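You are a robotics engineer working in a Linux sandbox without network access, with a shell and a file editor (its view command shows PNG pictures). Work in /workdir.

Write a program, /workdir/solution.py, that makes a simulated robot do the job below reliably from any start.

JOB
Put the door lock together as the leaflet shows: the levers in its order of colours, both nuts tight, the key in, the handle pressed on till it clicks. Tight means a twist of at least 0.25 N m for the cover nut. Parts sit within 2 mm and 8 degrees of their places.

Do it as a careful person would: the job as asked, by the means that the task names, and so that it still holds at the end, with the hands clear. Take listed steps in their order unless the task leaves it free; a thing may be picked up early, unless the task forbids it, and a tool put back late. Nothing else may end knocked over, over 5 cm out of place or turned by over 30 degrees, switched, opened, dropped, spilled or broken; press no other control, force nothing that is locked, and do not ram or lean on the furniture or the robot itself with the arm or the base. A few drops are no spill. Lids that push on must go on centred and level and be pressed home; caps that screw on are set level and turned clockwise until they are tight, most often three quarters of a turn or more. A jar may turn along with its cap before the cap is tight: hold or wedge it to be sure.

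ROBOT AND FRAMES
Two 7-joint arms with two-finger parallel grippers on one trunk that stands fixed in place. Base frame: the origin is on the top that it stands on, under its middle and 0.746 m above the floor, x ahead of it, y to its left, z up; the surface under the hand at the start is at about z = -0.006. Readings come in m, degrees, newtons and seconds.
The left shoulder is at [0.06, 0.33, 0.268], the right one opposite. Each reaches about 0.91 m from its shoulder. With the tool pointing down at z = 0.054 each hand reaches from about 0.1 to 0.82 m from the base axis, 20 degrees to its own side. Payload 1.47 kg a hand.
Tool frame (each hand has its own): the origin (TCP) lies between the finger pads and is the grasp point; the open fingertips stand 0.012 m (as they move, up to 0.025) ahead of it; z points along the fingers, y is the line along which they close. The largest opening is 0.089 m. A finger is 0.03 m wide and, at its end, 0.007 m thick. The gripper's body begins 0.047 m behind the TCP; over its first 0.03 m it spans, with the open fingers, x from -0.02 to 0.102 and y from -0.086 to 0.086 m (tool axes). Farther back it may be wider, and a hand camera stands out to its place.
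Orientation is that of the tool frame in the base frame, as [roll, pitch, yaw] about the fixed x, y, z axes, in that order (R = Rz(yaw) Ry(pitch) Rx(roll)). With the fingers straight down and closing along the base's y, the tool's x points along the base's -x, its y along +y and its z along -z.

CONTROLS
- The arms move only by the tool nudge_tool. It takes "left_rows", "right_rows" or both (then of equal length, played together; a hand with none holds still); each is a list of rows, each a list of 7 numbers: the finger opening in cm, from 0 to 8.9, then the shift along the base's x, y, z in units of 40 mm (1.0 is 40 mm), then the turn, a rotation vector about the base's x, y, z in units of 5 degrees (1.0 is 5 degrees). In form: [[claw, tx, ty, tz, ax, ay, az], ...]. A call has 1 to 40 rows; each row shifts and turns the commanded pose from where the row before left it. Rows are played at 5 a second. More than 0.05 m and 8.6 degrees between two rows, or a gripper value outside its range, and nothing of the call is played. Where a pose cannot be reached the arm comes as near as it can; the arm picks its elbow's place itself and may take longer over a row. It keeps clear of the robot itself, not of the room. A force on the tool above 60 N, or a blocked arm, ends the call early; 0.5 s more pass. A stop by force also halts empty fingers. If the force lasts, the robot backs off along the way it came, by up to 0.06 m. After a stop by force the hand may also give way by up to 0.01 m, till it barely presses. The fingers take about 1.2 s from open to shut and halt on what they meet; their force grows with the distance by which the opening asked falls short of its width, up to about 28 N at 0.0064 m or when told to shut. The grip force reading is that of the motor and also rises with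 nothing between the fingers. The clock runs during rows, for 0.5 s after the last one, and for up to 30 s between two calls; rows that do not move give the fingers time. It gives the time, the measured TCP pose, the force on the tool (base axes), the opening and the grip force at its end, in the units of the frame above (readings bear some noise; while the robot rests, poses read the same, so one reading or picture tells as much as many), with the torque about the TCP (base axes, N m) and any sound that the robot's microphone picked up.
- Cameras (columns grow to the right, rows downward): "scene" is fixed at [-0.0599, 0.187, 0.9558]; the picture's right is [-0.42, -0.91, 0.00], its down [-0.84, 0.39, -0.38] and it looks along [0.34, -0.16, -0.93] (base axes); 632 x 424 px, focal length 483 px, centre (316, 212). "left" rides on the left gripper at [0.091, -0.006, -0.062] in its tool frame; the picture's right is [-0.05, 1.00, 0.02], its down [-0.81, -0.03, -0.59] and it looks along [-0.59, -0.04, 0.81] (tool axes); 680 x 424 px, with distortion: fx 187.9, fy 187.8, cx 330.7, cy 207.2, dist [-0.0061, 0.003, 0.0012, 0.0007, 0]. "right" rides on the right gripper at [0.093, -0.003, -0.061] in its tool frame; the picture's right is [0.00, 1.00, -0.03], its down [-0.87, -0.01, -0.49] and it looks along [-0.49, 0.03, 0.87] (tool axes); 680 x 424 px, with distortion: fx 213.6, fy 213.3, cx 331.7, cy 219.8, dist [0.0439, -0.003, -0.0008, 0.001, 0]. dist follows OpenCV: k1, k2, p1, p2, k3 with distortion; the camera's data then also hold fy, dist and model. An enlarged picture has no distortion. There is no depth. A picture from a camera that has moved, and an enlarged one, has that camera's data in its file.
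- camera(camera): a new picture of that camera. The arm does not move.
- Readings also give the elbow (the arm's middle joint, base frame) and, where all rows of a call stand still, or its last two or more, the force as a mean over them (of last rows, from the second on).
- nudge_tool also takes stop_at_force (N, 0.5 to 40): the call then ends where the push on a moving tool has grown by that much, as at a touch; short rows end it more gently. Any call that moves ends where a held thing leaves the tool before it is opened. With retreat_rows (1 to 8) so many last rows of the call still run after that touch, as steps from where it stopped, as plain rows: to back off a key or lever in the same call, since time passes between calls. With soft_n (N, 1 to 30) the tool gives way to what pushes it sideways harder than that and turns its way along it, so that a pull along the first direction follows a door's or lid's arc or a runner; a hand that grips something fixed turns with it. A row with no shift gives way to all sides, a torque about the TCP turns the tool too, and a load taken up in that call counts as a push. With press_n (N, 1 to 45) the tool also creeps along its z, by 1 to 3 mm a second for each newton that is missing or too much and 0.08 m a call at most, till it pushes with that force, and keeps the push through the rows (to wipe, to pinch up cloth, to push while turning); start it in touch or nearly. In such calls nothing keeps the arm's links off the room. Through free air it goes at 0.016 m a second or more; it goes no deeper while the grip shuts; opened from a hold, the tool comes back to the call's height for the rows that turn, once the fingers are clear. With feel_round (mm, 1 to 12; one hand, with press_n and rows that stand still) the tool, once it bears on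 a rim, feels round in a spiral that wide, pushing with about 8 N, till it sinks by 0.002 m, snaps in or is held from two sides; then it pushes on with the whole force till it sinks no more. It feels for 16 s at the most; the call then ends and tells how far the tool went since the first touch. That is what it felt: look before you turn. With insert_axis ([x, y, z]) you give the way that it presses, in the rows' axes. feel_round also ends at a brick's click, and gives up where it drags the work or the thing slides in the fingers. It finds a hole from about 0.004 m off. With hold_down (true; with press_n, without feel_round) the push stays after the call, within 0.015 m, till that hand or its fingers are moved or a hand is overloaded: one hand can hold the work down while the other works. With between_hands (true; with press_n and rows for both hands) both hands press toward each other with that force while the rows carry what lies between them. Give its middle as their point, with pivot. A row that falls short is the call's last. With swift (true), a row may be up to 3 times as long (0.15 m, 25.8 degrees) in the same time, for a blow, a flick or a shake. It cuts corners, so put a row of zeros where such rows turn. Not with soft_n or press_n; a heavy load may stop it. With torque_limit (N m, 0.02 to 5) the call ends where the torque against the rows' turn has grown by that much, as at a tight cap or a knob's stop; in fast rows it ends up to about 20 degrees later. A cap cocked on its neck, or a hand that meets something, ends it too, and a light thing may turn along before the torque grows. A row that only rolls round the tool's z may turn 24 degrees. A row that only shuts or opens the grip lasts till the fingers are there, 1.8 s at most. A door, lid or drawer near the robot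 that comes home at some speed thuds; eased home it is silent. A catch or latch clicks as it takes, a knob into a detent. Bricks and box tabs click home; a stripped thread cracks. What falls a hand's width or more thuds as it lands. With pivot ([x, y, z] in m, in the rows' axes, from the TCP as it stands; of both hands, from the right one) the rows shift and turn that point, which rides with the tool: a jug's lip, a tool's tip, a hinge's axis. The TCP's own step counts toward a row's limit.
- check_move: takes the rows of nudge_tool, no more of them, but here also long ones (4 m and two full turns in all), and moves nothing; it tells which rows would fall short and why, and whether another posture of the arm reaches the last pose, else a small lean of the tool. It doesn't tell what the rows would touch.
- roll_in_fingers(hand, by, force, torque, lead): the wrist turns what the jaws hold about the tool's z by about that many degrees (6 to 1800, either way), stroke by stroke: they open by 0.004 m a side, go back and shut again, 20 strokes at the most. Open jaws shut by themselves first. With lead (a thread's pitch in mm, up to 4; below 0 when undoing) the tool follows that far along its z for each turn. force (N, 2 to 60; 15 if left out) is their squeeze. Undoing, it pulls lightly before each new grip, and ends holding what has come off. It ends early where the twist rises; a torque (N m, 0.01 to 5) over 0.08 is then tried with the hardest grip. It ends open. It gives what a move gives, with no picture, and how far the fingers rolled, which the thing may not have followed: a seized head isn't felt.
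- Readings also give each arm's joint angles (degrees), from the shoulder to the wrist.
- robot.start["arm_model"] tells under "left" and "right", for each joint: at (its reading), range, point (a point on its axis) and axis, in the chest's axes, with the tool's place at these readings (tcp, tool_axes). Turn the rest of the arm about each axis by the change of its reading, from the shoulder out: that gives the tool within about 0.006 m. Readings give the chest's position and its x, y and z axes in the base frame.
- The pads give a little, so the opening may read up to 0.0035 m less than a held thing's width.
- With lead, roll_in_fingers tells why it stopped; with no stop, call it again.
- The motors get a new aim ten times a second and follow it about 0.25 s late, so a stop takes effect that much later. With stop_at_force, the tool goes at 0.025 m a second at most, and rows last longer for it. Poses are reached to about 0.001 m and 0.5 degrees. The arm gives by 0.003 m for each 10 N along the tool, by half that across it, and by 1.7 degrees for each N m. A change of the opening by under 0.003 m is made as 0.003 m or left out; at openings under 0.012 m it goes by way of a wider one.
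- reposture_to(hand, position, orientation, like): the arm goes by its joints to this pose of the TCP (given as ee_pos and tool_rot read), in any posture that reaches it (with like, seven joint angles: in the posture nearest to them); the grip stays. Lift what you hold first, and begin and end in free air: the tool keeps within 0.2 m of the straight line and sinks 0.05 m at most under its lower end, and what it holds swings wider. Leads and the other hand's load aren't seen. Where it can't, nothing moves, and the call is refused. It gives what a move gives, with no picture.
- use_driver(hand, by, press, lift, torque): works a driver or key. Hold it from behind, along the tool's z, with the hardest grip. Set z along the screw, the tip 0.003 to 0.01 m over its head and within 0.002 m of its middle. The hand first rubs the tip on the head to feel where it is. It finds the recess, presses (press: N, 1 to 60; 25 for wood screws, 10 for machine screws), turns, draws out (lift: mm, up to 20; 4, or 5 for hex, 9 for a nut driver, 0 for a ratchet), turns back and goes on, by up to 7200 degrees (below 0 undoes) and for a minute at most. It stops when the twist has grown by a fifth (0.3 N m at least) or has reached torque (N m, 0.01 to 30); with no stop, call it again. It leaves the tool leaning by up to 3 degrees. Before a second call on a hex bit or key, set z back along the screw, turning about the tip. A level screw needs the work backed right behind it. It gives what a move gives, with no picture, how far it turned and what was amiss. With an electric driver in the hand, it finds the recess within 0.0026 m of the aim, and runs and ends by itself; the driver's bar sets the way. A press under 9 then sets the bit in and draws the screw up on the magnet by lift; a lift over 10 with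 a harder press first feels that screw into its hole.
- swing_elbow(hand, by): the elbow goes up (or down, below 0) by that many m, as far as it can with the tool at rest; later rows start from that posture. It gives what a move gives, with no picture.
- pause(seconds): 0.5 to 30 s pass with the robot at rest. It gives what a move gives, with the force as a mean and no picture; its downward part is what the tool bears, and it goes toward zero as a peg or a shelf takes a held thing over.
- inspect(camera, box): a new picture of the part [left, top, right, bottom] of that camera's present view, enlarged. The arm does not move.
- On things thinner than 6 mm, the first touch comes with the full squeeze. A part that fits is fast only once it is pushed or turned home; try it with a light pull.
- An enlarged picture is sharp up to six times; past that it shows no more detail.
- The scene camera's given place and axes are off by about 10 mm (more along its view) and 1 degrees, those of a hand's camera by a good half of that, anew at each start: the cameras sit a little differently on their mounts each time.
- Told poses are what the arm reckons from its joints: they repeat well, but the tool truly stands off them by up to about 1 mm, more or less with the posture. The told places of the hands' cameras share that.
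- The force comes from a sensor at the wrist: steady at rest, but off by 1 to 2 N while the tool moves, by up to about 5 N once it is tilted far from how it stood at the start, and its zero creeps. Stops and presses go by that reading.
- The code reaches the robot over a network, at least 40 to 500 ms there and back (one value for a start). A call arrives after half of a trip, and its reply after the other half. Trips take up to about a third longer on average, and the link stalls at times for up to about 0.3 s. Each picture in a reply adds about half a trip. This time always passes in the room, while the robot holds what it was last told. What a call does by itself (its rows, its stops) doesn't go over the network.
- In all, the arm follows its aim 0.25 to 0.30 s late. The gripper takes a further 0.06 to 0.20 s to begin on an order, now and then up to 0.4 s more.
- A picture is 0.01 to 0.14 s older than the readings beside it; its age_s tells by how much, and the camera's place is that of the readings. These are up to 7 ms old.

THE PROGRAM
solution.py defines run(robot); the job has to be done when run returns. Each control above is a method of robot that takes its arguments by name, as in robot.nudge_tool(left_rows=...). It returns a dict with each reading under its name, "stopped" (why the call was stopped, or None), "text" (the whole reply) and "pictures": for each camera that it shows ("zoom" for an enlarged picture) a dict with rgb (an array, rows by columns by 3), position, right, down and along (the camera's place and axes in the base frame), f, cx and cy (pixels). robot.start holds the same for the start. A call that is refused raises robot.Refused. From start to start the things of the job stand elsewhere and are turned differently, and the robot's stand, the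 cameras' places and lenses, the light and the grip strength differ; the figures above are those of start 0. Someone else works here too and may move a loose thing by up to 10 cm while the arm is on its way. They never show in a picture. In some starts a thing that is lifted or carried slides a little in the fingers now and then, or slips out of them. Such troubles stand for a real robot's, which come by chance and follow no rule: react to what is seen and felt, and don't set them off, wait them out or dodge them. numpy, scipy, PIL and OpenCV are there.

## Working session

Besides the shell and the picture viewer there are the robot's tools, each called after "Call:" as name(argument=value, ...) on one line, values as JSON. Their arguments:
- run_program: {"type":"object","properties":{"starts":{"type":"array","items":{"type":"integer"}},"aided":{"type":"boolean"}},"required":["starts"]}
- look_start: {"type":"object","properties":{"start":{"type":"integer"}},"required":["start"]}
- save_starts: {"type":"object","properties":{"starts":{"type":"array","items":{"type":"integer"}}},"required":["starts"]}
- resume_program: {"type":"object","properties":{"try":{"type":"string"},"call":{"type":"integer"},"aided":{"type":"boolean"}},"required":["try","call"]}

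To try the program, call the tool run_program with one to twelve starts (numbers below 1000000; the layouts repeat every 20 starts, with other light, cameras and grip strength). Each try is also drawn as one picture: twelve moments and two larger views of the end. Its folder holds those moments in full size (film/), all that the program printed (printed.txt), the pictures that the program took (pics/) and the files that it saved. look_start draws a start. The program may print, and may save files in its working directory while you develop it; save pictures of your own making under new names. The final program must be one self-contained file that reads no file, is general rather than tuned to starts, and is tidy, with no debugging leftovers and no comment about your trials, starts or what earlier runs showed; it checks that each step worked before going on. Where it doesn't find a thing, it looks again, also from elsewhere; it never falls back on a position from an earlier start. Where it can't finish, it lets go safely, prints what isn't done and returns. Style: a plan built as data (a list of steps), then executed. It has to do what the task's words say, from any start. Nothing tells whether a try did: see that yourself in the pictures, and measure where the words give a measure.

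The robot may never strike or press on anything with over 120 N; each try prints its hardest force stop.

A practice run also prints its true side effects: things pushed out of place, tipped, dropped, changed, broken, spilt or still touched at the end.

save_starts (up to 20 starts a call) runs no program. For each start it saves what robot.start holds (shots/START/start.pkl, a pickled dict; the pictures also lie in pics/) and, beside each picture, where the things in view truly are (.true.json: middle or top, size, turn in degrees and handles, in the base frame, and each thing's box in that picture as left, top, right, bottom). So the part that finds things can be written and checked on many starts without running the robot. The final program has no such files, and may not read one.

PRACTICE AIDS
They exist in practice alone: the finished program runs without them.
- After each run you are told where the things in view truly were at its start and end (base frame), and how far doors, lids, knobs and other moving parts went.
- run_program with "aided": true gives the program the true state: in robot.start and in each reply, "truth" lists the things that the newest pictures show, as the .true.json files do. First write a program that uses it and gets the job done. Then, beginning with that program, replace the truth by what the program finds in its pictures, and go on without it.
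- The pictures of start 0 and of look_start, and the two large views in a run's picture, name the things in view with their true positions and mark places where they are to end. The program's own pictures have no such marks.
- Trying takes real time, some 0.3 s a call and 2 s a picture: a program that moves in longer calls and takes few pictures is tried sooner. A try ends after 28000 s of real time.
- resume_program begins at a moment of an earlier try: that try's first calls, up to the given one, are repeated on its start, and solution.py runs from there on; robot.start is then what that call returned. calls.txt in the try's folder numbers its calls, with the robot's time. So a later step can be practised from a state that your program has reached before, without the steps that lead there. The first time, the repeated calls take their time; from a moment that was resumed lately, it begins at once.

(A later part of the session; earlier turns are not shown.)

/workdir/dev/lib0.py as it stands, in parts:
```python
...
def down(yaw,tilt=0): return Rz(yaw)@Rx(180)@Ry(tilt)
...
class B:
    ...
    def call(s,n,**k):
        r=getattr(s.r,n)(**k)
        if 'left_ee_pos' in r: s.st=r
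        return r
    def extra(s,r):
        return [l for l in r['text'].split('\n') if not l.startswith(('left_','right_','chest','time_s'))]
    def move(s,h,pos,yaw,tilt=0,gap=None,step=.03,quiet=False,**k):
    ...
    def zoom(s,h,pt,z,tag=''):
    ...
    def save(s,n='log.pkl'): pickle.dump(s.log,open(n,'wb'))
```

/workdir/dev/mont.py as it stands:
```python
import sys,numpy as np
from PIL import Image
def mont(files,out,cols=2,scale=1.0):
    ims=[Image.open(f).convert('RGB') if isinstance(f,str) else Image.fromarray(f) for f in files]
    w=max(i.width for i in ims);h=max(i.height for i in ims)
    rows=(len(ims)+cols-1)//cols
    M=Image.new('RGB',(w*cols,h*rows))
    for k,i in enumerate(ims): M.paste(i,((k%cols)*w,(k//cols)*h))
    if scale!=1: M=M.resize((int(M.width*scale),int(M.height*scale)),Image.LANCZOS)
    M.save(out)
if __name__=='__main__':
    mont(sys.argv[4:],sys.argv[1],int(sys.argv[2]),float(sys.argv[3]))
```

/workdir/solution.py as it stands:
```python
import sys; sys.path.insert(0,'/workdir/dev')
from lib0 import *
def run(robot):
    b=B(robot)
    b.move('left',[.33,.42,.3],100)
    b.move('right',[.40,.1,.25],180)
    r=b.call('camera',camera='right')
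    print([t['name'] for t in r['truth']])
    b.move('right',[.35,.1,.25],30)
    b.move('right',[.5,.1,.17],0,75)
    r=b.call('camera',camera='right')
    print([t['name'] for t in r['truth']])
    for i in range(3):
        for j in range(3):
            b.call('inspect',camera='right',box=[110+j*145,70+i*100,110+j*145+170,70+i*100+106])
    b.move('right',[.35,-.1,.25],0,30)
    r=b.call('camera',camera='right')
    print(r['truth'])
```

View /workdir/dev/a.png

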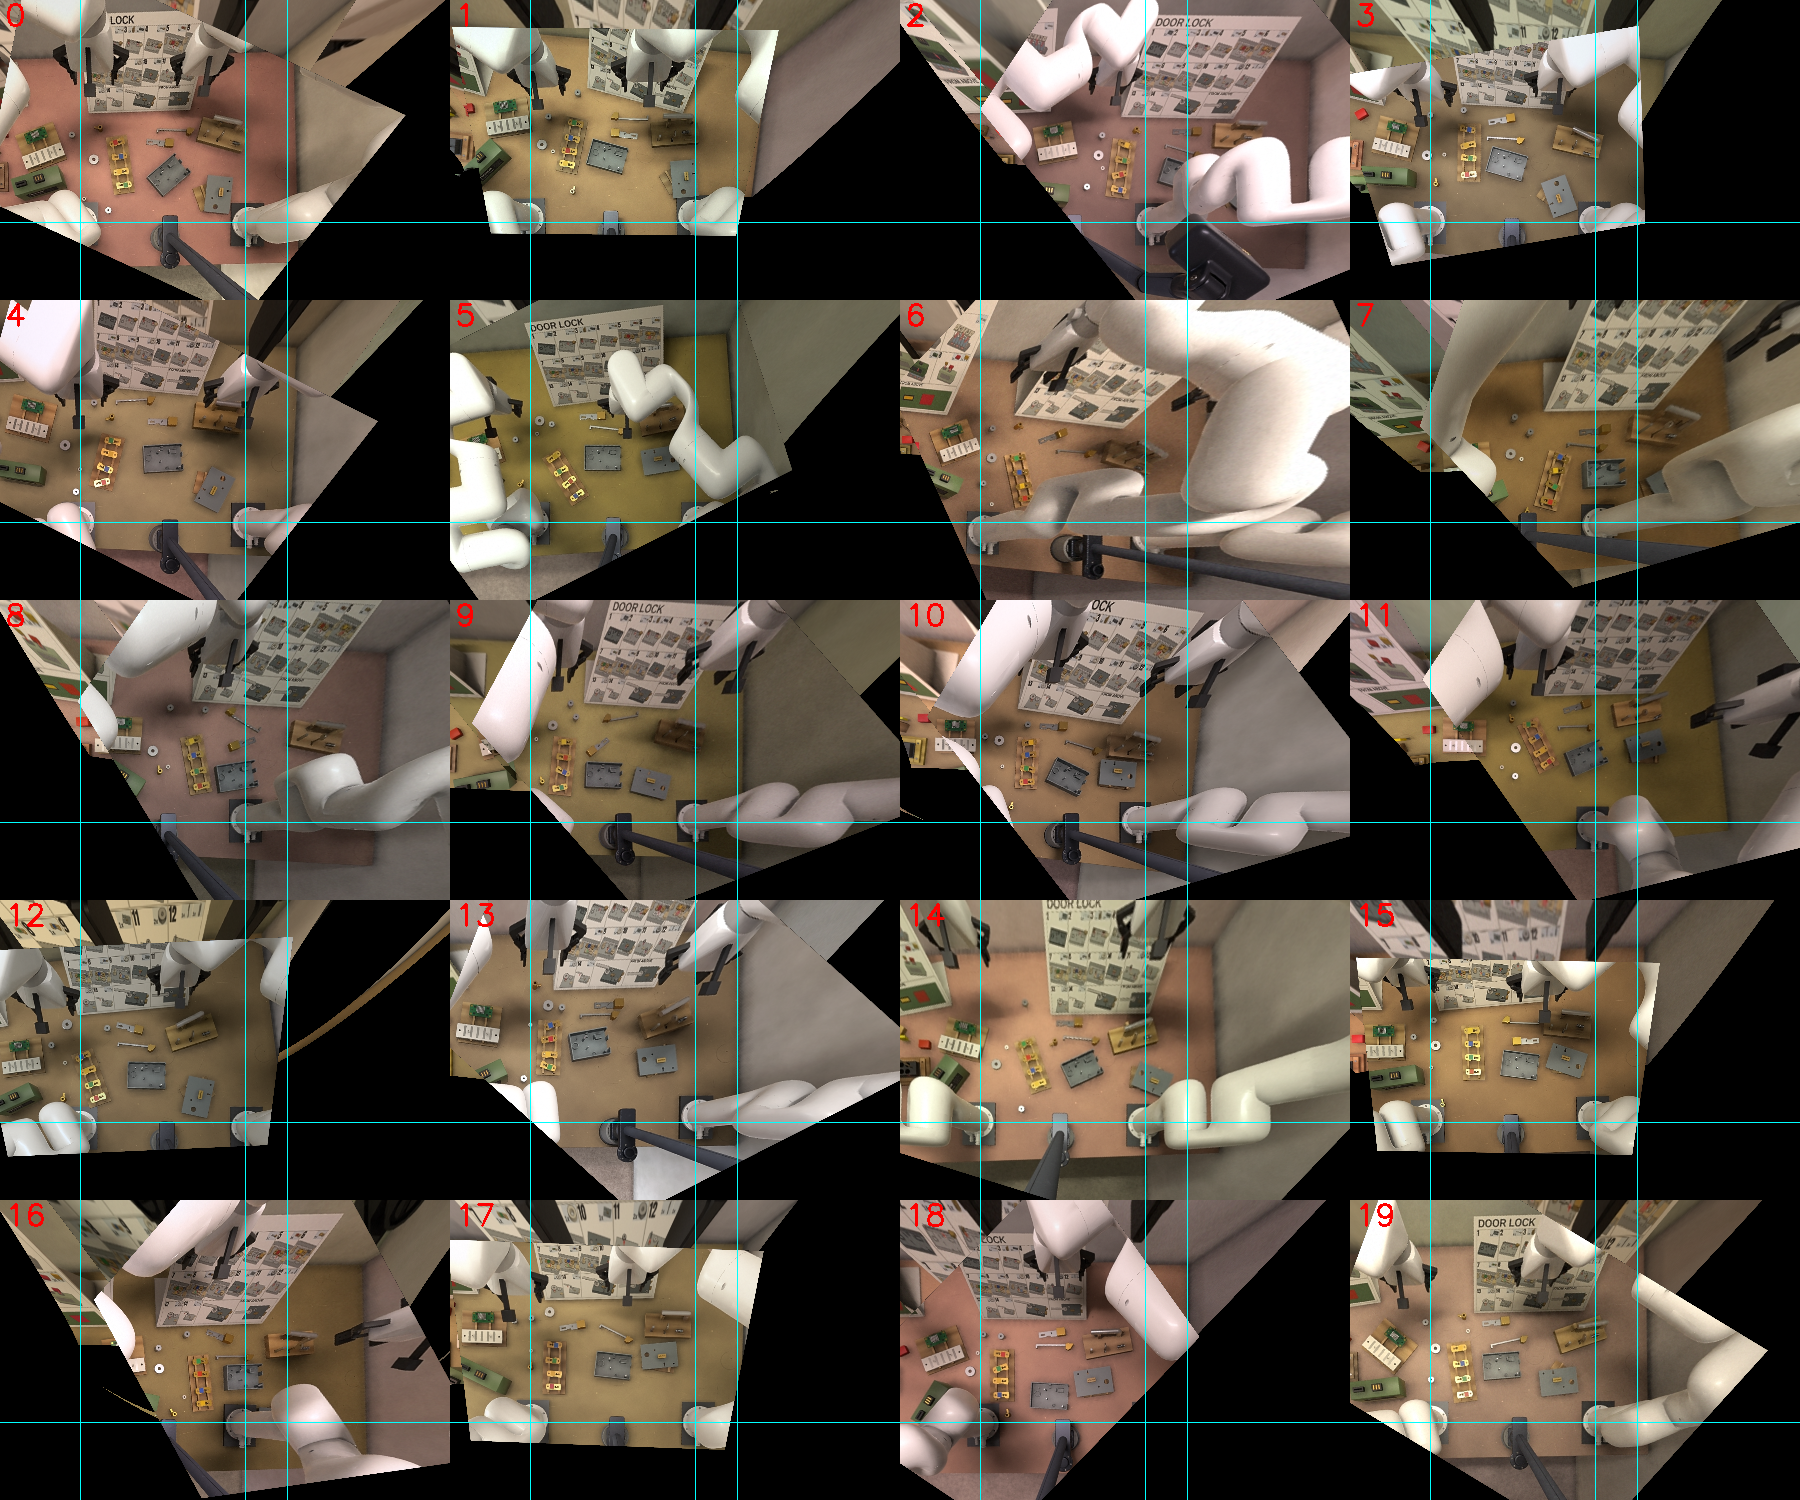

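```bash
cd /workdir/dev && cat > kin0.py <<'E'
import pickle,numpy as np
from scipy.spatial.transform import Rotation as Rot
np.set_printoptions(precision=4,suppress=True,linewidth=150)
def zero(m):
    T=np.eye(4);pts=[];axs=[]
    for a,p,q in zip(m['axis'],m['point'],m['at']):
        a=np.array(a)/np.linalg.norm(a);p=np.array(p)
        pts.append(T[:3,:3]@p+T[:3,3]);axs.append(T[:3,:3]@a)
        R=Rot.from_rotvec(-a*np.radians(q)).as_matrix();M=np.eye(4);M[:3,:3]=R;M[:3,3]=p-R@p
        T=T@M
    return np.array(pts),np.array(axs),T[:3,:3]@m['tcp']+T[:3,3],T[:3,:3]@np.array(m['tool_axes']).T
if __name__=='__main__':
  for h in ('left','right'):
    Z=[zero(pickle.load(open(f'../shots/{i}/start.pkl','rb'))['arm_model'][h]) for i in range(20)]
    for k in range(4): print(np.mean([z[k] for z in Z],0),np.std([z[k] for z in Z],0).max())
  for i in range(20):
    d=pickle.load(open(f'../shots/{i}/start.pkl','rb'))
    s=''
    for h in ('left','right'):
        p=d['pictures'][h];R=Rot.from_euler('xyz',d[h+'_tool_rot'],degrees=True).as_matrix()
        s+=f" {np.round(d[h+'_joint angles']).astype(int)} {np.round(R.T@(p['position']-d[h+'_ee_pos'])*1000)} {np.round(R.T@p['along'],2)} {p['rgb'].shape[1]}"
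    print(i,s,d['chest position'][2],{p.get('model') for p in d['pictures'].values()})
E
python3 kin0.py
```

```text
[[ 0.06    0.33    0.    ]
 [ 0.06    0.33    0.    ]
 [ 0.06    0.33    0.293 ]
 [ 0.1125  0.33    0.293 ]
 [ 0.035   0.33    0.6355]
 [ 0.035   0.33    0.6355]
 [-0.041   0.33    0.7325]] 9.138374230017009e-05
[[ 0.  0. -1.]
 [-0.  1.  0.]
 [-0.  0. -1.]
 [ 0.  1.  0.]
 [ 0.  0. -1.]
 [ 0.  1.  0.]
 [ 0. -0. -1.]] 0.00011402204478753298
[-0.041   0.33    0.8823] 0.00011354871458131805
[[-1. -0. -0.]
 [ 0. -1.  0.]
 [-0.  0.  1.]] 0.00011860712219913026
[[ 0.06   -0.33    0.    ]
 [ 0.06   -0.33    0.    ]
 [ 0.06   -0.33    0.293 ]
 [ 0.1125 -0.33    0.293 ]
 [ 0.035  -0.33    0.6355]
 [ 0.035  -0.33    0.6355]
 [-0.041  -0.33    0.7325]] 8.403455676335359e-05
[[ 0.  0.  1.]
 [ 0.  1.  0.]
 [ 0. -0.  1.]
 [ 0.  1.  0.]
 [ 0.  0.  1.]
 [ 0.  1.  0.]
 [ 0.  0.  1.]] 9.713165848580107e-05
[-0.041  -0.33    0.8823] 0.00010446317419258275
[[-1. -0.  0.]
 [ 0. -1.  0.]
 [ 0.  0.  1.]] 0.0001242720654520387
0  [  53  -32  -29  124  -15   85 -151] [ 91.  -6. -61.] [-0.59 -0.04  0.81] 680 [  30    5    6  110    0   65 -144] [ 93.  -4. -61.] [-0.49  0.03  0.87] 680 0.2681 {None, 'radial'}
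1  [  74  -24  -47  130  -18   68 -143] [ 90.   7. -58.] [-0.59  0.06  0.81] 680 [  47  -16   -9  117   -3   79 -141] [ 86.  -6. -60.] [-0.52 -0.03  0.85] 680 0.2682 {None, 'radial'}
2  [  40   19    8   90   -3   70 -132] [ 91.  -2. -57.] [-0.5  -0.04  0.86] 680 [-90 -15   1 117   0  78  91] [ 93.  -6. -61.] [-0.56  0.03  0.83] 680 0.2681 {None, 'radial'}
3  [  70  -33  -42  128  -22   79 -142] [ 85.   1. -60.] [-0.47  0.02  0.88] 680 [  44   -7  -14  118   -2   69 -150] [ 87.   4. -63.] [-0.47  0.06  0.88] 680 0.2679 {None, 'radial'}
4  [  66  -45  -37  127  -26   92 -143] [ 92.  -5. -60.] [-0.52 -0.05  0.85] 680 [  45  -15   -7  120   -2   75 -141] [ 86.  -1. -62.] [-0.55  0.06  0.83] 680 0.2681 {None, 'radial'}
5  [-39 -33  31 134  17  76 163] [ 89.   0. -60.] [-0.49  0.02  0.87] 680 [  35  -11    4  115    1   76 -142] [ 91.   1. -64.] [-0.56 -0.07  0.83] 680 0.268 {None, 'radial'}
6  [-65 -19  54 123  16  69 162] [ 85.   3. -60.] [-0.53  0.05  0.84] 680 [  37  -11    2  119    0   72 -141] [ 88.   1. -63.] [-0.58 -0.06  0.81] 680 0.268 {None, 'radial'}
7  [  34   12    9   89   -2   79 -137] [ 88.  -3. -62.] [-0.55  0.06  0.83] 680 [-66 -19  40 129  13  66 147] [ 89.  -2. -58.] [-0.54 -0.03  0.84] 680 0.268 {None, 'radial'}
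8  [  42   20    5   89   -2   72 -132] [ 93.   2. -62.] [-0.49 -0.05  0.87] 680 [-71 -15  -1 125   0  70 109] [ 86.   0. -58.] [-0.51 -0.02  0.86] 680 0.268 {None, 'radial'}
9  [  42  -31  -27  127  -14   81 -159] [ 91.   3. -58.] [-0.44  0.04  0.9 ] 680 [  49  -16  -11  117   -3   79 -141] [ 90.  -0. -62.] [-0.53 -0.04  0.85] 680 0.268 {None, 'radial'}
10  [  71  -29  -41  122  -19   82 -143] [ 88.   1. -60.] [-0.44  0.02  0.9 ] 680 [  55  -23  -18  125   -7   77 -140] [ 87.  -5. -60.] [-0.54  0.02  0.84] 680 0.2679 {None, 'radial'}
11  [  22   14   18   92   -4   76 -140] [ 84.  -1. -60.] [-0.55 -0.01  0.83] 680 [-54 -39  23 128  14  89 144] [ 88.  -4. -57.] [-0.54 -0.06  0.84] 680 0.2681 {None, 'radial'}
12  [  61  -50  -41  132  -30   90 -148] [ 92.  -4. -62.] [-0.52 -0.03  0.85] 680 [  25    9   14  104   -2   68 -139] [ 91.  -0. -60.] [-0.55 -0.01  0.84] 680 0.268 {None, 'radial'}
13  [  84  -54  -55  124  -42   93 -139] [ 93.  -2. -60.] [-0.48 -0.05  0.88] 680 [  37   -8    3  117    0   70 -139] [ 86.  -3. -62.] [-0.57 -0.03  0.82] 680 0.2681 {None, 'radial'}
14  [  92  -37  -68  124  -35   74 -141] [ 87.   1. -58.] [-0.56 -0.05  0.82] 680 [  92  -36  -59  121  -31   81 -136] [ 94.  -6. -63.] [-0.56 -0.04  0.83] 680 0.2679 {None, 'radial'}
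15  [  73  -27  -57  128  -24   69 -152] [ 89.   4. -60.] [-0.56  0.06  0.82] 680 [  42  -13   -3  114   -1   78 -141] [ 84.  -4. -58.] [-0.57  0.03  0.82] 680 0.2681 {None, 'radial'}
16  [  29   18   13   90   -4   73 -137] [ 92.  -0. -60.] [-0.53 -0.01  0.85] 680 [-53 -45  19 146  14  78 138] [ 90.  -1. -63.] [-0.5   0.05  0.87] 680 0.2678 {None, 'radial'}
17  [  35  -33  -18  128  -10   84 -159] [ 93.  -1. -63.] [-0.53  0.01  0.85] 680 [  25    9   14  105   -2   66 -140] [ 85.  -4. -61.] [-0.51  0.05  0.86] 680 0.2678 {None, 'radial'}
18  [-49 -27  19 126   8  80 147] [ 84.   6. -60.] [-0.56  0.03  0.83] 680 [  28    5    9   97   -1   79 -143] [ 83.   0. -58.] [-0.58  0.02  0.82] 680 0.2679 {None, 'radial'}
19  [  73  -42  -58  125  -35   82 -151] [ 88.   4. -58.] [-0.51  0.    0.86] 680 [  23    7   16  102   -2   71 -140] [ 88.  -4. -60.] [-0.57  0.04  0.82] 680 0.2679 {None, 'radial'}
```

```bash
mkdir -p /workdir/src && cd /workdir && cat > src/10_geometry.py <<'E'
"""Assembles the mortice lock as its leaflet shows.

The hand cameras find the parts and measure them against drawings of their edges. The plan is a list of
steps, each of which picks one part, seats it, and checks the result. Lengths are in mm, angles in degrees.
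"""
import itertools
from dataclasses import dataclass, field, replace

import cv2
import numpy as np
from scipy.optimize import least_squares
from scipy.spatial.transform import Rotation


# ---------------------------------------------------------------- geometry

def rotation(axis, angle):
    """4 x 4 turn (or a stack of them) about the x, y or z axis (0, 1, 2)."""
    a = np.radians(np.asarray(angle, float))
    T = np.tile(np.eye(4), a.shape + (1, 1))
    i, j = (axis + 1) % 3, (axis + 2) % 3
    T[..., i, i] = T[..., j, j] = np.cos(a)
    T[..., j, i] = np.sin(a)
    T[..., i, j] = -np.sin(a)
    return T


def pose(x=0.0, y=0.0, z=0.0, yaw=0.0):
    T = rotation(2, yaw)
    T[:3, 3] = x, y, z
    return T


def twist(v):
    """Pose from a shift and a rotation vector."""
    T = pose(*v[:3])
    T[:3, :3] = cv2.Rodrigues(np.radians(np.asarray(v[3:6], float)))[0]
    return T


def turn_of(T):
    return Rotation.from_matrix(T[:3, :3]).as_rotvec(degrees=True)


def yaw_of(T):
    return np.degrees(np.arctan2(T[1, 0], T[0, 0]))


def tilt_of(T):
    return np.degrees(np.arccos(np.clip(T[2, 2], -1, 1)))


def apply(T, points):
    return np.asarray(points, float) @ T[:3, :3].T + T[:3, 3]


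def wrap(angle, period=360.0):
    return (angle + period / 2) % period - period / 2


def norm(v):
    return np.linalg.norm(v, axis=-1)


def unit(v):
    return v / np.maximum(norm(v), 1e-9)[..., None]


inv = np.linalg.inv
DOWN = rotation(0, 180)
E
cat > src/20_kinematics.py <<'E'
# ---------------------------------------------------------------- arm kinematics

HANDS = ("left", "right")
SHOULDER = {"left": np.array([60.0, 330.0, 268.0]), "right": np.array([60.0, -330.0, 268.0])}
JOINT_SIGN = {"left": np.array([-1, 1, -1, 1, -1, 1, -1]), "right": np.ones(7)}
JOINT_LOW = np.array([-175.0, -116, -175, -3, -175, -95, -175])
JOINT_HIGH = np.array([175.0, 118, 175, 181, 175, 178, 175])
UPPER_ARM, FOREARM, WRIST = (52.5, 0, 293.0), (-77.5, 0, 342.5), (-76.0, 0, 97.0)
FLANGE_TO_TOOL = pose(0, 0, 149.8, 180)


def link_poses(hand, q):
    """Poses of the seven links and of the tool for joint angles q (..., 7)."""
    q = np.asarray(q, float)
    offsets = (SHOULDER[hand], (0, 0, 0), (0, 0, 0), UPPER_ARM, FOREARM, (0, 0, 0), WRIST)
    T, out = np.eye(4), []
    for k, offset in enumerate(offsets):
        T = T @ pose(*offset) @ rotation(1 if k % 2 else 2, q[..., k])
        out.append(T)
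    return out + [T @ FLANGE_TO_TOOL]


def postures(hand, T, spacing=4.0, margin=6.0):
    """Joint angles that reach tool pose T, sampled along the last joint."""
    q7 = np.repeat(np.arange(-172, 173, spacing), 2)
    link6 = T @ inv(FLANGE_TO_TOOL) @ rotation(2, -q7) @ inv(pose(*WRIST))
    v = np.einsum("nji,nj->ni", link6[:, :3, :3], SHOULDER[hand] - link6[:, :3, 3])
    a, b = np.array(UPPER_ARM), np.array(FOREARM)
    with np.errstate(invalid="ignore"):
        bend = np.arccos((norm(v) ** 2 - a @ a - b @ b) / (2 * norm(a) * norm(b)))
        q4 = np.degrees(bend + np.arctan2(a[0], a[2]) - np.arctan2(b[0], b[2]))
        u = -b - rotation(1, -q4)[:, :3, :3] @ a
        q5 = np.degrees(np.arcsin(-v[:, 1] / u[:, 0]))
        q5[1::2] = wrap(180 - q5[1::2])
        q6 = np.degrees(np.arctan2(u[:, 0] * np.cos(np.radians(q5)), u[:, 2]) - np.arctan2(v[:, 0], v[:, 2]))
        R = link6 @ rotation(1, -q6) @ rotation(2, -q5) @ rotation(1, -q4)
        q1 = np.degrees(np.arctan2(R[:, 1, 2], R[:, 0, 2]))
        q2 = np.degrees(np.arccos(np.clip(R[:, 2, 2], -1, 1)))
        q3 = np.degrees(np.arctan2(R[:, 2, 1], -R[:, 2, 0]))
        q = wrap(np.vstack([np.c_[q1, q2, q3, q4, q5, q6, q7], np.c_[q1 + 180, -q2, q3 + 180, q4, q5, q6, q7]]))
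        return q[np.all((q > JOINT_LOW + margin) & (q < JOINT_HIGH - margin), axis=1)]


def beads(*stations):
    """Overlapping spheres (x, y, z, radius) strung along the given ones."""
    out = [np.array(stations[:1], float)]
    for a, b in itertools.pairwise(np.array(stations, float)):
        n = int(np.ceil(norm(b[:3] - a[:3]) / min(a[3], b[3])))
        out.append(np.linspace(a, b, n + 1)[1:])
    return np.vstack(out)


LINK_SPHERES = (
    (0, beads((0, 0, -230, 52), (0, 0, -100, 50), (0, 55, -50, 48), (0, 70, 0, 52))),
    (1, beads((0, 0, 0, 52), (0, 0, 180, 50))),
    (2, beads((0, 0, 200, 48), (52, 0, 293, 50))),
    (3, beads((0, -85, 0, 50), (-50, -70, 70, 42), (-77, 0, 130, 42))),
    (4, beads((0, 0, -170, 42), (0, 50, -70, 36), (0, 60, 0, 38))),
    (5, beads((0, 0, 0, 42), (-76, 0, -10, 45), (-76, 0, 90, 42))),
    (7, beads((0, 0, -120, 45))),
    (7, beads((0, -55, -75, 32), (0, 55, -75, 32))),
    (7, beads((55, 0, -105, 22), (93, 0, -68, 22))),
)


def arm_spheres(hand, q):
    """Centres (..., n, 3), radii and link numbers of the spheres that enclose an arm."""
    T = link_poses(hand, q)
    centres = [s[:, :3] @ np.swapaxes(T[k][..., :3, :3], -1, -2) + T[k][..., None, :3, 3] for k, s in LINK_SPHERES]
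    return (np.concatenate(centres, axis=-2), np.concatenate([s[:, 3] for _, s in LINK_SPHERES]),
            np.concatenate([np.full(len(s), k) for k, s in LINK_SPHERES]))
E
cat > build.sh <<'E'
#!/bin/bash
# concatenates src/*.py into dev/lock.py; with "final" also into solution.py
cd /workdir
python3 - <<'P'
import glob
open('dev/lock.py','w').write('\n\n'.join(open(f).read() for f in sorted(glob.glob('src/*.py'))))
P
[ "$1" = final ] && cp dev/lock.py solution.py
true
E
chmod +x build.sh; ./build.sh; cd dev; cat > sph.py <<'E'
from lock import *
import pickle,sys
from mont import mont
ims=[]
for i in (2,5,6,8,14,16):
    d=pickle.load(open(f'../shots/{i}/start.pkl','rb'));p=d['pictures']['scene'];im=p['rgb'].copy()
    for h in HANDS:
        q=np.array(d[h+'_joint angles'])*JOINT_SIGN[h]
        T=link_poses(h,q)[-1]; Q=postures(h,T,1); print(T[:3,3]-np.array(d[h+'_ee_pos'])*1000, len(Q), np.abs(link_poses(h,Q)[-1]-T).max(), norm(Q-q).min())
        for c,r,k in zip(*arm_spheres(h,q)):
            c=np.array([p['right'],p['down'],p['along']])@(c-p['position']*1000)
            if c[2]>100: cv2.circle(im,(int(c[0]/c[2]*p['f']+p['cx']),int(c[1]/c[2]*p['f']+p['cy'])),int(r/c[2]*p['f']),[(255,0,0),(0,200,0),(0,0,255),(255,0,255),(0,200,200),(255,128,0),0,(0,0,0)][k],1)
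    ims.append(im)
mont(ims,'a.png',3)
E
python3 sph.py
```

```text
[-0.49012159 -0.34083335  0.05475399] 177 7.389644451905042e-13 0.5931590746546569
[-0.01534907 -0.04658852  0.28131179] 311 7.247535904753022e-13 0.64352328900367
[-0.02551954 -0.00321376 -0.39192298] 424 6.252776074688882e-13 1.1959956160387244
[ 0.59429042 -0.54472086 -0.04333534] 266 6.821210263296962e-13 4.304888492547644
[-0.13797221 -0.21486594 -0.26829281] 328 6.252776074688882e-13 1.0636980666274156
[-0.05613761 -0.16511502 -0.12149506] 274 9.094947017729282e-13 1.7291453238222745
[ 0.07486197 -0.02731301  0.31890113] 192 6.252776074688882e-13 1.7881894743535809
[0.37432184 0.2711539  0.37792885] 348 6.821210263296962e-13 2.5949301449158457
[-0.22934311  0.26823633 -0.05270535] 339 5.968558980384842e-13 0.7480684026039037
[-0.12176523  0.6270158  -0.063108  ] 330 6.252776074688882e-13 5.54951617168815e-14
[0.17521779 0.36232111 0.12925806] 187 6.430411758628907e-13 1.9041683816693418
[-0.6238758  -0.11516699 -0.48034315] 454 4.547473508864641e-13 1.2547710727742671
```

View /workdir/dev/a.png

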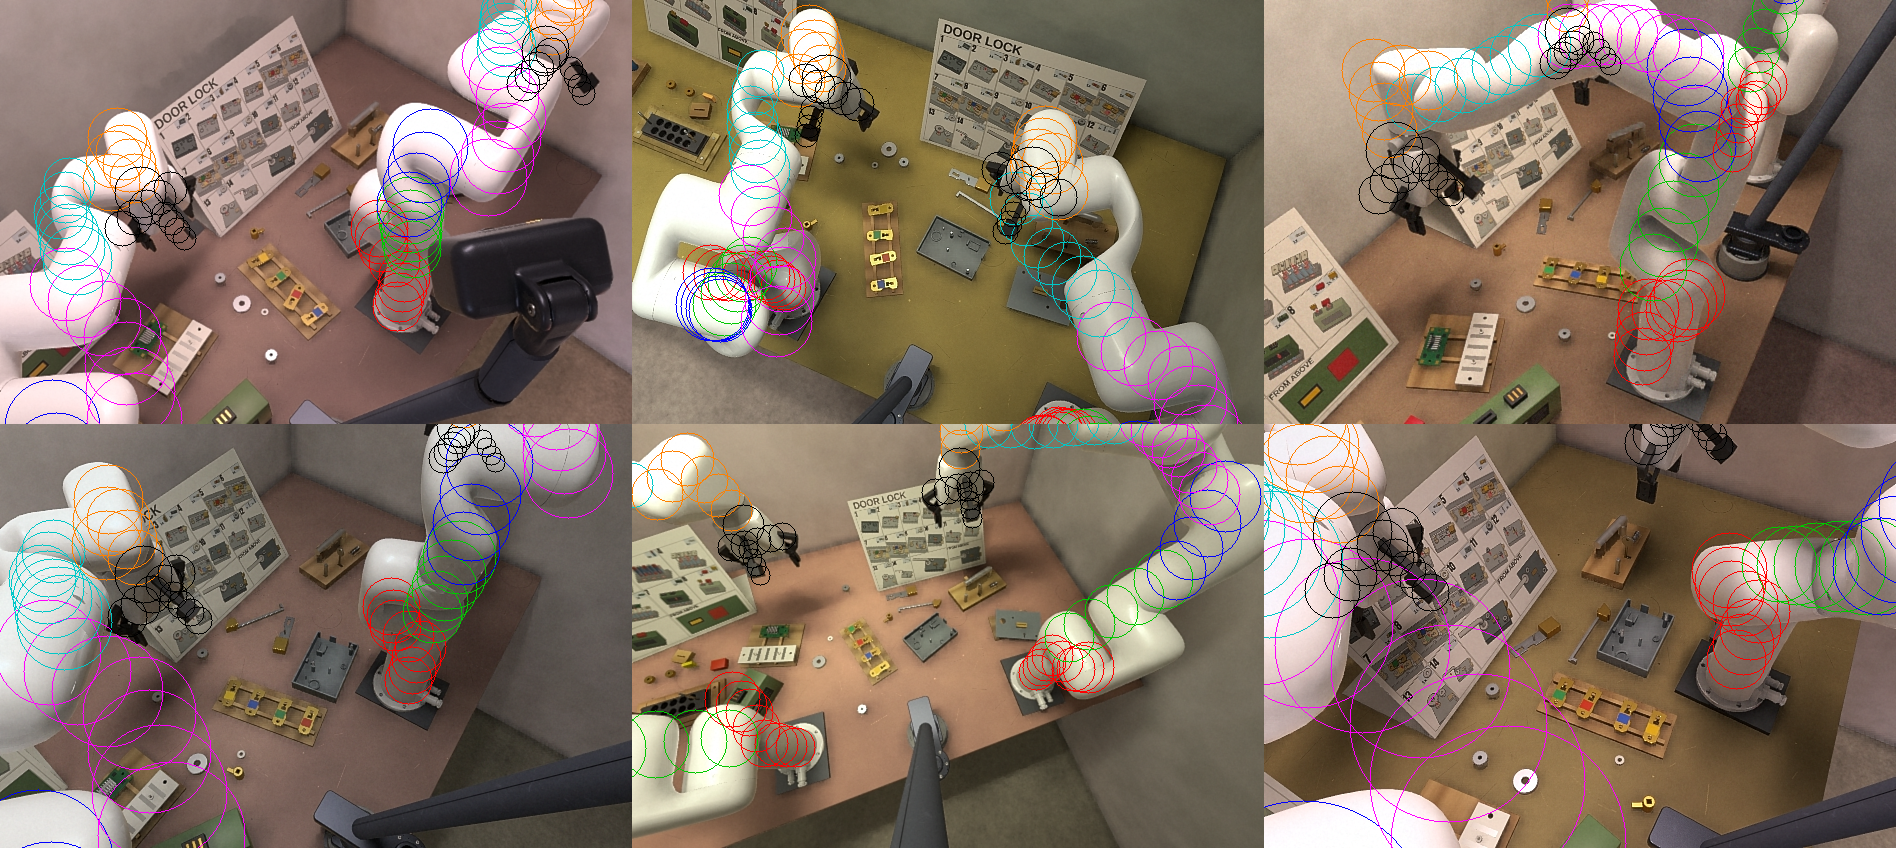

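```bash
cd /workdir && python3 - <<'E'
s=open('src/20_kinematics.py').read()
i=s.index('LINK_SPHERES = (')
s=s[:i]+'''LINK_SPHERES = (
    (0, beads((0, 0, -230, 52), (0, 0, -100, 48), (0, 0, 0, 50))),
    (1, beads((0, 75, 0, 48), (0, 75, 105, 48), (0, 0, 115, 48), (0, 0, 180, 48))),
    (2, beads((0, 0, 200, 48), (52, 0, 293, 50))),
    (3, beads((0, -80, 0, 52), (-60, -75, 80, 42), (-77, 0, 120, 42))),
    (4, beads((0, 0, -170, 42), (0, -20, -130, 38), (0, -75, -70, 30), (0, -65, 0, 40))),
    (5, beads((0, 0, 0, 42), (-76, 0, -30, 44), (-76, 0, 90, 42))),
    (7, beads((0, 0, -120, 45))),
    (7, beads((0, -55, -75, 32), (0, 55, -75, 32))),
    (7, beads((55, 0, -105, 22), (93, 0, -68, 22))),
)


def arm_spheres(hand, q):
    """Centres (..., n, 3), radii and link numbers of the spheres that enclose an arm."""
    T = link_poses(hand, q)
    mirror = (1, JOINT_SIGN[hand][0], 1)
    centres = [s[:, :3] * mirror @ np.swapaxes(T[k][..., :3, :3], -1, -2) + T[k][..., None, :3, 3]
               for k, s in LINK_SPHERES]
    return (np.concatenate(centres, axis=-2), np.concatenate([s[:, 3] for _, s in LINK_SPHERES]),
            np.concatenate([np.full(len(s), k) for k, s in LINK_SPHERES]))
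'''
open('src/20_kinematics.py','w').write(s)
E
./build.sh; cd dev; sed -i 's/(2,5,6,8,14,16)/(2,5,8,14)/; s/,3)$/,2)/' sph.py; python3 sph.py >/dev/null
```

```text
(no output)
```

View /workdir/dev/a.png

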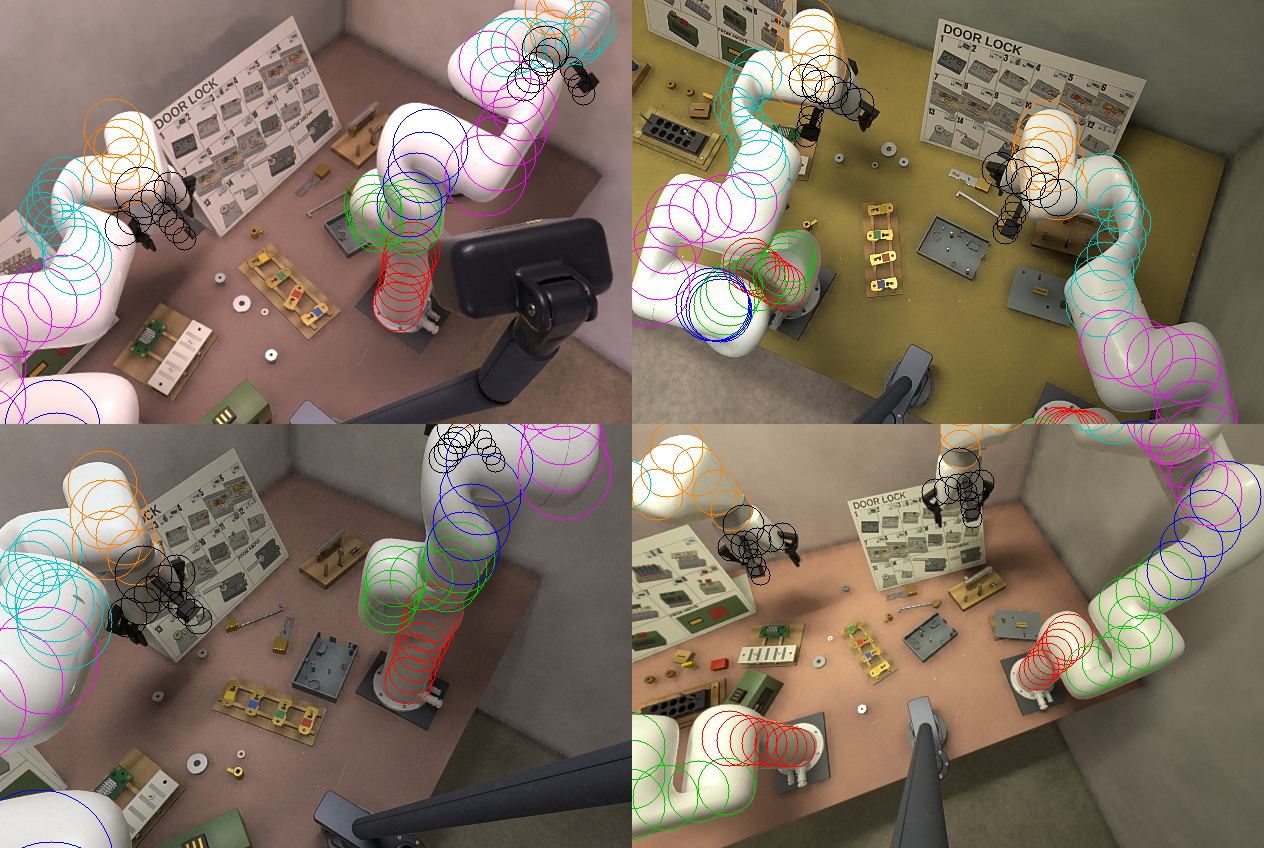

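```bash
cd /workdir && cat > solution.py <<'E'
import sys; sys.path.insert(0,'/workdir/dev')
from lib0 import *
import lock as L
def run(robot):
    b=B(robot)
    def go(h,pos,yaw,tilt=0):
        T=np.eye(4);T[:3,:3]=down(yaw,tilt);T[:3,3]=np.array(pos)*1000
        Q=L.postures(h,T,1)
        if not len(Q): print('no ik',pos,yaw); return False
        q=Q[np.argmin(Q[:,2]**2+Q[:,4]**2)]
        if abs(q[2])+abs(q[4])>60: print('odd',pos,yaw); return False
        t=time.time();t0=b.st['time_s']
        try: r=b.call('reposture_to',hand=h,position=[float(x) for x in pos],orientation=[float(x) for x in Rot.from_matrix(T[:3,:3]).as_euler('xyz',degrees=True)],like=[float(x) for x in q*L.JOINT_SIGN[h]])
        except robot.Refused as e: print('refused',pos,yaw,e); return False
        P,R=b.pose(h)
        print(h,'dt %.1f rt %.1f'%(r['time_s']-t0,time.time()-t),np.round((P-pos)*1000,1),np.round(np.array(r[h+'_joint angles'])*L.JOINT_SIGN[h]-q),[x for x in b.extra(r) if 'allow' not in x])
        return True
    go('left',[.36,.3,.3],-120)
    h='right'
    def fingers(tag):
        for y in (-1,1):
            P,R=b.pose(h); b.zoom(h,P+R@[0,y*b.st[h+'_finger_gap']/2,0],3,tag)
    go(h,[.35,-.3,.15],90); fingers('fing')
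    things={t['name']:t for t in robot.start['truth']}
    z0=things['lock case']['foot_top_z'][0]
    things['handle']=dict(centre=[.535,-.49,z0+.04],size=[.15,.02,.02])
    for n,t in things.items():
        if 'lever' in n and 'red' not in n: 
            c=np.array(t['centre'])
            go(h,c+[0,0,.15]-down(60,-33)@[.088,0,-.057],60,-33); b.zoom(h,c,5,n+' top'); continue
        c=np.array(t['centre']);sz=max(t['size'])*1.15
        for yaw in (110,0,-110) if n not in ('handle',) else (110,-110):
            if yaw==0 and c[0]>.42: 
                if c[1]<-.4 or c[1]>-.05: yaw=-45 if c[1]<-.4 else 60
                else: yaw=-150
            if go(h,[c[0],c[1],max(z0+.09,c[2]+.075)],yaw): b.zoom(h,c,np.clip(424/210*.16/sz,1.3,6),n+' %d'%yaw)
        if go(h,c+[0,0,.18]-down(-90,-33)@[.088,0,-.057],-90,-33):
            b.zoom(h,c,np.clip(424/210*.18/sz,1.3,6),n+' top')
            if sz>.1:
                a=np.radians(t.get('yaw',-80))
                for s in (-1,1): b.zoom(h,c+s*sz/4.5*np.array([np.cos(a),np.sin(a),0]),4.2,n+' top%d'%s)
    go(h,[.4,-.62,.12],90)
    for g in (8.9,6,4,2,1,0):
        b.gap[h]=g; r=b.call('nudge_tool',right_rows=[[g,0,0,0,0,0,0]]); print(g,r['time_s'],r['right_finger_gap'],r['right_finger_force'])
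        fingers('fing%g'%g)
    r=b.move(h,[.4,-.62,z0+.035],90)
    r=b.move(h,[.4,-.62,z0+.015],90,step=.001,stop_at_force=3); print(r['text'],z0)
    r=b.call('pause',seconds=.5);print(r['right_ee_pos'],r['right_ft_force'])
    for k in range(4):
        r=b.call('nudge_tool',right_rows=[[0,0,0,.0005/.04,0,0,0]]);print(r['time_s'],r['right_ee_pos'],r['right_ft_force'])
    b.move(h,[.4,-.62,.12],90)
    b.save()
E
```

```text
(no output)
```

Call:
run_program(starts=[11], aided=true)

```text
start 11: the program ran to its end; ended at 250 s after 145 calls; force stops 0; side effects: none; picture: runs/004_start11/film.png
truly, at the start (base frame, m): lock case middle [0.33, -0.294, 0.019], turned -68.0 degrees; red lock lever middle [0.312, -0.144, 0.016], turned 126.0 degrees; yellow lock lever middle [0.354, -0.117, 0.016], turned 121.0 degrees; green lock lever middle [0.458, -0.074, 0.016], turned -87.0 degrees; blue lock lever middle [0.408, -0.097, 0.016], turned 124.0 degrees; latch bolt middle [0.448, -0.26, 0.009], turned -88.0 degrees; dead bolt middle [0.531, -0.262, 0.009], turned -72.0 degrees; brass follower middle [0.484, -0.002, 0.012], turned -71.0 degrees; nylon spacer middle [0.294, 0.033, 0.002], turned -82.0 degrees; handle rose middle [0.371, -0.021, 0.003], turned -114.0 degrees; lock cover middle [0.378, -0.527, 0.022], turned 106.0 degrees; square spindle middle [0.476, -0.433, 0.031], turned -174.0 degrees; door key middle [0.485, -0.484, 0.039], turned -80.0 degrees; coil spring middle [0.485, -0.564, 0.026], turned 120.0 degrees; cover nut middle [0.541, -0.009, 0.009], turned 118.0 degrees; cover nut middle [0.258, -0.017, 0.009], turned 62.0 degrees
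truly, at the end (base frame, m): lock case middle [0.33, -0.294, 0.019], turned -68.0 degrees; red lock lever middle [0.312, -0.144, 0.016], turned 126.0 degrees; yellow lock lever middle [0.354, -0.117, 0.016], turned 121.0 degrees; green lock lever middle [0.458, -0.074, 0.016], turned -87.0 degrees; blue lock lever middle [0.408, -0.097, 0.016], turned 124.0 degrees; latch bolt middle [0.448, -0.26, 0.009], turned -88.0 degrees; dead bolt middle [0.531, -0.262, 0.009], turned -72.0 degrees; brass follower middle [0.484, -0.002, 0.012], turned -71.0 degrees; nylon spacer middle [0.294, 0.033, 0.002], turned -82.0 degrees; handle rose middle [0.371, -0.021, 0.003], turned -114.0 degrees; lock cover middle [0.378, -0.527, 0.022], turned 106.0 degrees; square spindle middle [0.476, -0.433, 0.031], turned -174.0 degrees; door key middle [0.485, -0.484, 0.039], turned -80.0 degrees; coil spring middle [0.485, -0.564, 0.026], turned 120.0 degrees; cover nut middle [0.541, -0.009, 0.009], turned 118.0 degrees; cover nut middle [0.258, -0.017, 0.009], turned 62.0 degrees
4] [-7. -0.  7. -0.  1.  0. -1.] []
right dt 3.8 rt 2.0 [ 0.  -0.2 -0.1] [-7. -0.  7.  0.  1. -0. -1.] []
right dt 2.7 rt 1.2 [-0.1 -0.3  0.4] [-4.  0.  4. -0.  2.  0. -1.] []
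right dt 6.6 rt 3.4 [ 0.  -0.5  0. ] [ 0. -0. -0. -0.  0.  0.  0.] []
right dt 6.0 rt 3.1 [-0.1 -0.2 -0.4] [ 2. -0. -2.  0.  1. -0. -0.] []
right dt 2.4 rt 1.1 [0.2 0.8 0.4] [ 3. -0. -3. -0.  0.  0.  0.] []
right dt 6.5 rt 2.7 [ 0.  -0.6 -0.3] [ 8.  0. -8. -0.  1.  0. -1.] []
8.9 222.6 0.0888 0.0
6 225.5 0.0601 0.1
4 228.1 0.0399 0.1
2 230.8 0.0201 0.0
1 233.5 0.0099 0.0
0 236.0 0.0 22.4
right n 3 t 238.8 rt 1.0 err [0.1 0.1 0.4] [ 0.2  0.2 -0.1] [-45.0, 15.6, 4.4, 133.5, -2.2, 31.2, -128.7] F [0.3, 0.1, 0.2] ["right joints allow a turn about the tool's z of: [350.0, -50.0]"]
right n 21 t 242.3 rt 2.0 err [-0.2  0.2  9.4] [ 0.1  0.1 -0.1] [-44.9, 17.2, 4.2, 133.6, -2.5, 29.4, -128.5] F [0.4, -0.2, 0.2] ["right joints allow a turn about the tool's z of: [350.0, -90.0]", "stopped in row 13 (right hand): the force on the tool changed by as much as was asked; the commanded pose now lies on the row's line, as far along as the tool got"]
time_s: 242.3
left_ee_pos: [0.3601, 0.2998, 0.2997]
left_tool_rot: [179.9, 0.0, -120.0]
left_ft_force: [0.4, 0.2, 0.3]
left_wrist_torque: [-0.03, 0.06, 0.01]
left_finger_gap: 0.0888
left_finger_force: 0.1
left_joint angles: [6.9, -35.0, -0.8, 136.3, -0.6, 78.8, -113.6]
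left_elbow: [-0.064, 0.3459, 0.5381]
right_ee_pos: [0.3998, -0.6198, 0.0244]
right_tool_rot: [-179.9, -0.1, 89.9]
right_ft_force: [0.4, -0.2, 0.2]
right_wrist_torque: [0.02, 0.05, 0.0]
right_finger_gap: 0.0
right_finger_force: 22.3
right_joint angles: [-44.9, 17.2, 4.2, 133.6, -2.5, 29.4, -128.5]
right_elbow: [0.1601, -0.4239, 0.5321]
right joints allow a turn about the tool's z of: [350.0, -90.0]
chest position: [0.0003, -0.0001, 0.2681]
chest axes: [[1.0, 0.0, 0.0], [0.0, 1.0, 0.0], [0.0, 0.0, 1.0]]
stopped in row 13 (right hand): the force on the tool changed by as much as was asked; the commanded pose now lies on the row's line, as far along as the tool got 0.0
[0.3999, -0.6198, 0.0244] [0.4, 0.0, 0.0]
244.8 [0.3999, -0.6198, 0.0244] [0.4, -0.1, 0.1]
245.9 [0.3998, -0.6199, 0.0253] [0.3, -0.2, -0.1]
247.0 [0.3998, -0.6199, 0.0252] [0.3, -0.2, -0.1]
248.1 [0.4, -0.6199, 0.0263] [0.2, -0.3, -0.2]
right n 4 t 249.9 rt 1.0 err [-0.5  0.4  0.2] [-0.1 -0.1  0.1] [-45.2, 4.2, 4.7, 131.2, -0.5, 44.4, -130.2] F [0.2, -0.4, -0.3] ["right joints allow a turn about the tool's z of: [300.0, -40.0]"]
```

```bash
cd /workdir && grep -v '^right dt.*\[\]$' runs/004_start11/printed.txt | head -12 | cut -c1-300; cd dev; python3 -c "
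import pickle,cv2
from mont import mont
L=pickle.load(open('../runs/004_start11/log.pkl','rb'))
print([(i,p['tag']) for i,p in enumerate(L)])
def m(keys,out,cols,sc=1):
    mont([p['rgb'] for p in L if any(k in p['tag'] for k in keys)],out,cols,sc)
m(['case'],'a.png',3);m(['latch','dead'],'b.png',3)
"
```

```text
left dt 1.9 rt 0.9 [-0.4  0.9 -0.1] [-0. -0.  1.  0.  0. -0. -0.] []
odd [0.294      0.13784743 0.18212401] -90
odd [0.371      0.08384743 0.18312401] -90
8.9 222.6 0.0888 0.0
6 225.5 0.0601 0.1
4 228.1 0.0399 0.1
2 230.8 0.0201 0.0
1 233.5 0.0099 0.0
0 236.0 0.0 22.4
right n 3 t 238.8 rt 1.0 err [0.1 0.1 0.4] [ 0.2  0.2 -0.1] [-45.0, 15.6, 4.4, 133.5, -2.2, 31.2, -128.7] F [0.3, 0.1, 0.2] ["right joints allow a turn about the tool's z of: [350.0, -50.0]"]
right n 21 t 242.3 rt 2.0 err [-0.2  0.2  9.4] [ 0.1  0.1 -0.1] [-44.9, 17.2, 4.2, 133.6, -2.5, 29.4, -128.5] F [0.4, -0.2, 0.2] ["right joints allow a turn about the tool's z of: [350.0, -90.0]", "stopped in row 13 (right hand): the force on the tool changed by as much as was asked; the commanded p
time_s: 242.3
[(0, 'fing'), (1, 'fing'), (2, 'lock case 110'), (3, 'lock case 0'), (4, 'lock case -110'), (5, 'lock case top'), (6, 'lock case top-1'), (7, 'lock case top1'), (8, 'red lock lever 110'), (9, 'red lock lever 0'), (10, 'red lock lever -110'), (11, 'red lock lever top'), (12, 'yellow lock lever top'), (13, 'green lock lever top'), (14, 'blue lock lever top'), (15, 'latch bolt 110'), (16, 'latch bolt -150'), (17, 'latch bolt -110'), (18, 'latch bolt top'), (19, 'latch bolt top-1'), (20, 'latch bolt top1'), (21, 'dead bolt 110'), (22, 'dead bolt -150'), (23, 'dead bolt -110'), (24, 'dead bolt top'), (25, 'dead bolt top-1'), (26, 'dead bolt top1'), (27, 'brass follower 110'), (28, 'brass follower 60'), (29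, 'brass follower -110'), (30, 'brass follower top'), (31, 'nylon spacer 110'), (32, 'nylon spacer 0'), (33, 'nylon spacer -110'), (34, 'handle rose 110'), (35, 'handle rose 0'), (36, 'handle rose -110'), (37, 'lock cover 110'), (38, 'lock cover 0'), (39, 'lock cover -110'), (40, 'lock cover top'), (41, 'lock cover top-1'), (42, 'lock cover top1'), (43, 'square spindle 110'), (44, 'square spindle -45'), (45, 'square spindle -110'), (46, 'square spindle top'), (47, 'door key 110'), (48, 'door key -45'), (49, 'door key -110'), (50, 'door key top'), (51, 'coil spring 110'), (52, 'coil spring -45'), (53, 'coil spring -110'), (54, 'coil spring top'), (55, 'cover nut 110'), (56, 'cover nut 0'), (57, 'cover nut -110'), (58, 'cover nut top'), (59, 'handle 110'), (60, 'handle -110'), (61, 'handle top'), (62, 'handle top-1'), (63, 'handle top1'), (64, 'fing8.9'), (65, 'fing8.9'), (66, 'fing6'), (67, 'fing6'), (68, 'fing4'), (69, 'fing4'), (70, 'fing2'), (71, 'fing2'), (72, 'fing1'), (73, 'fing1'), (74, 'fing0'), (75, 'fing0')]
```

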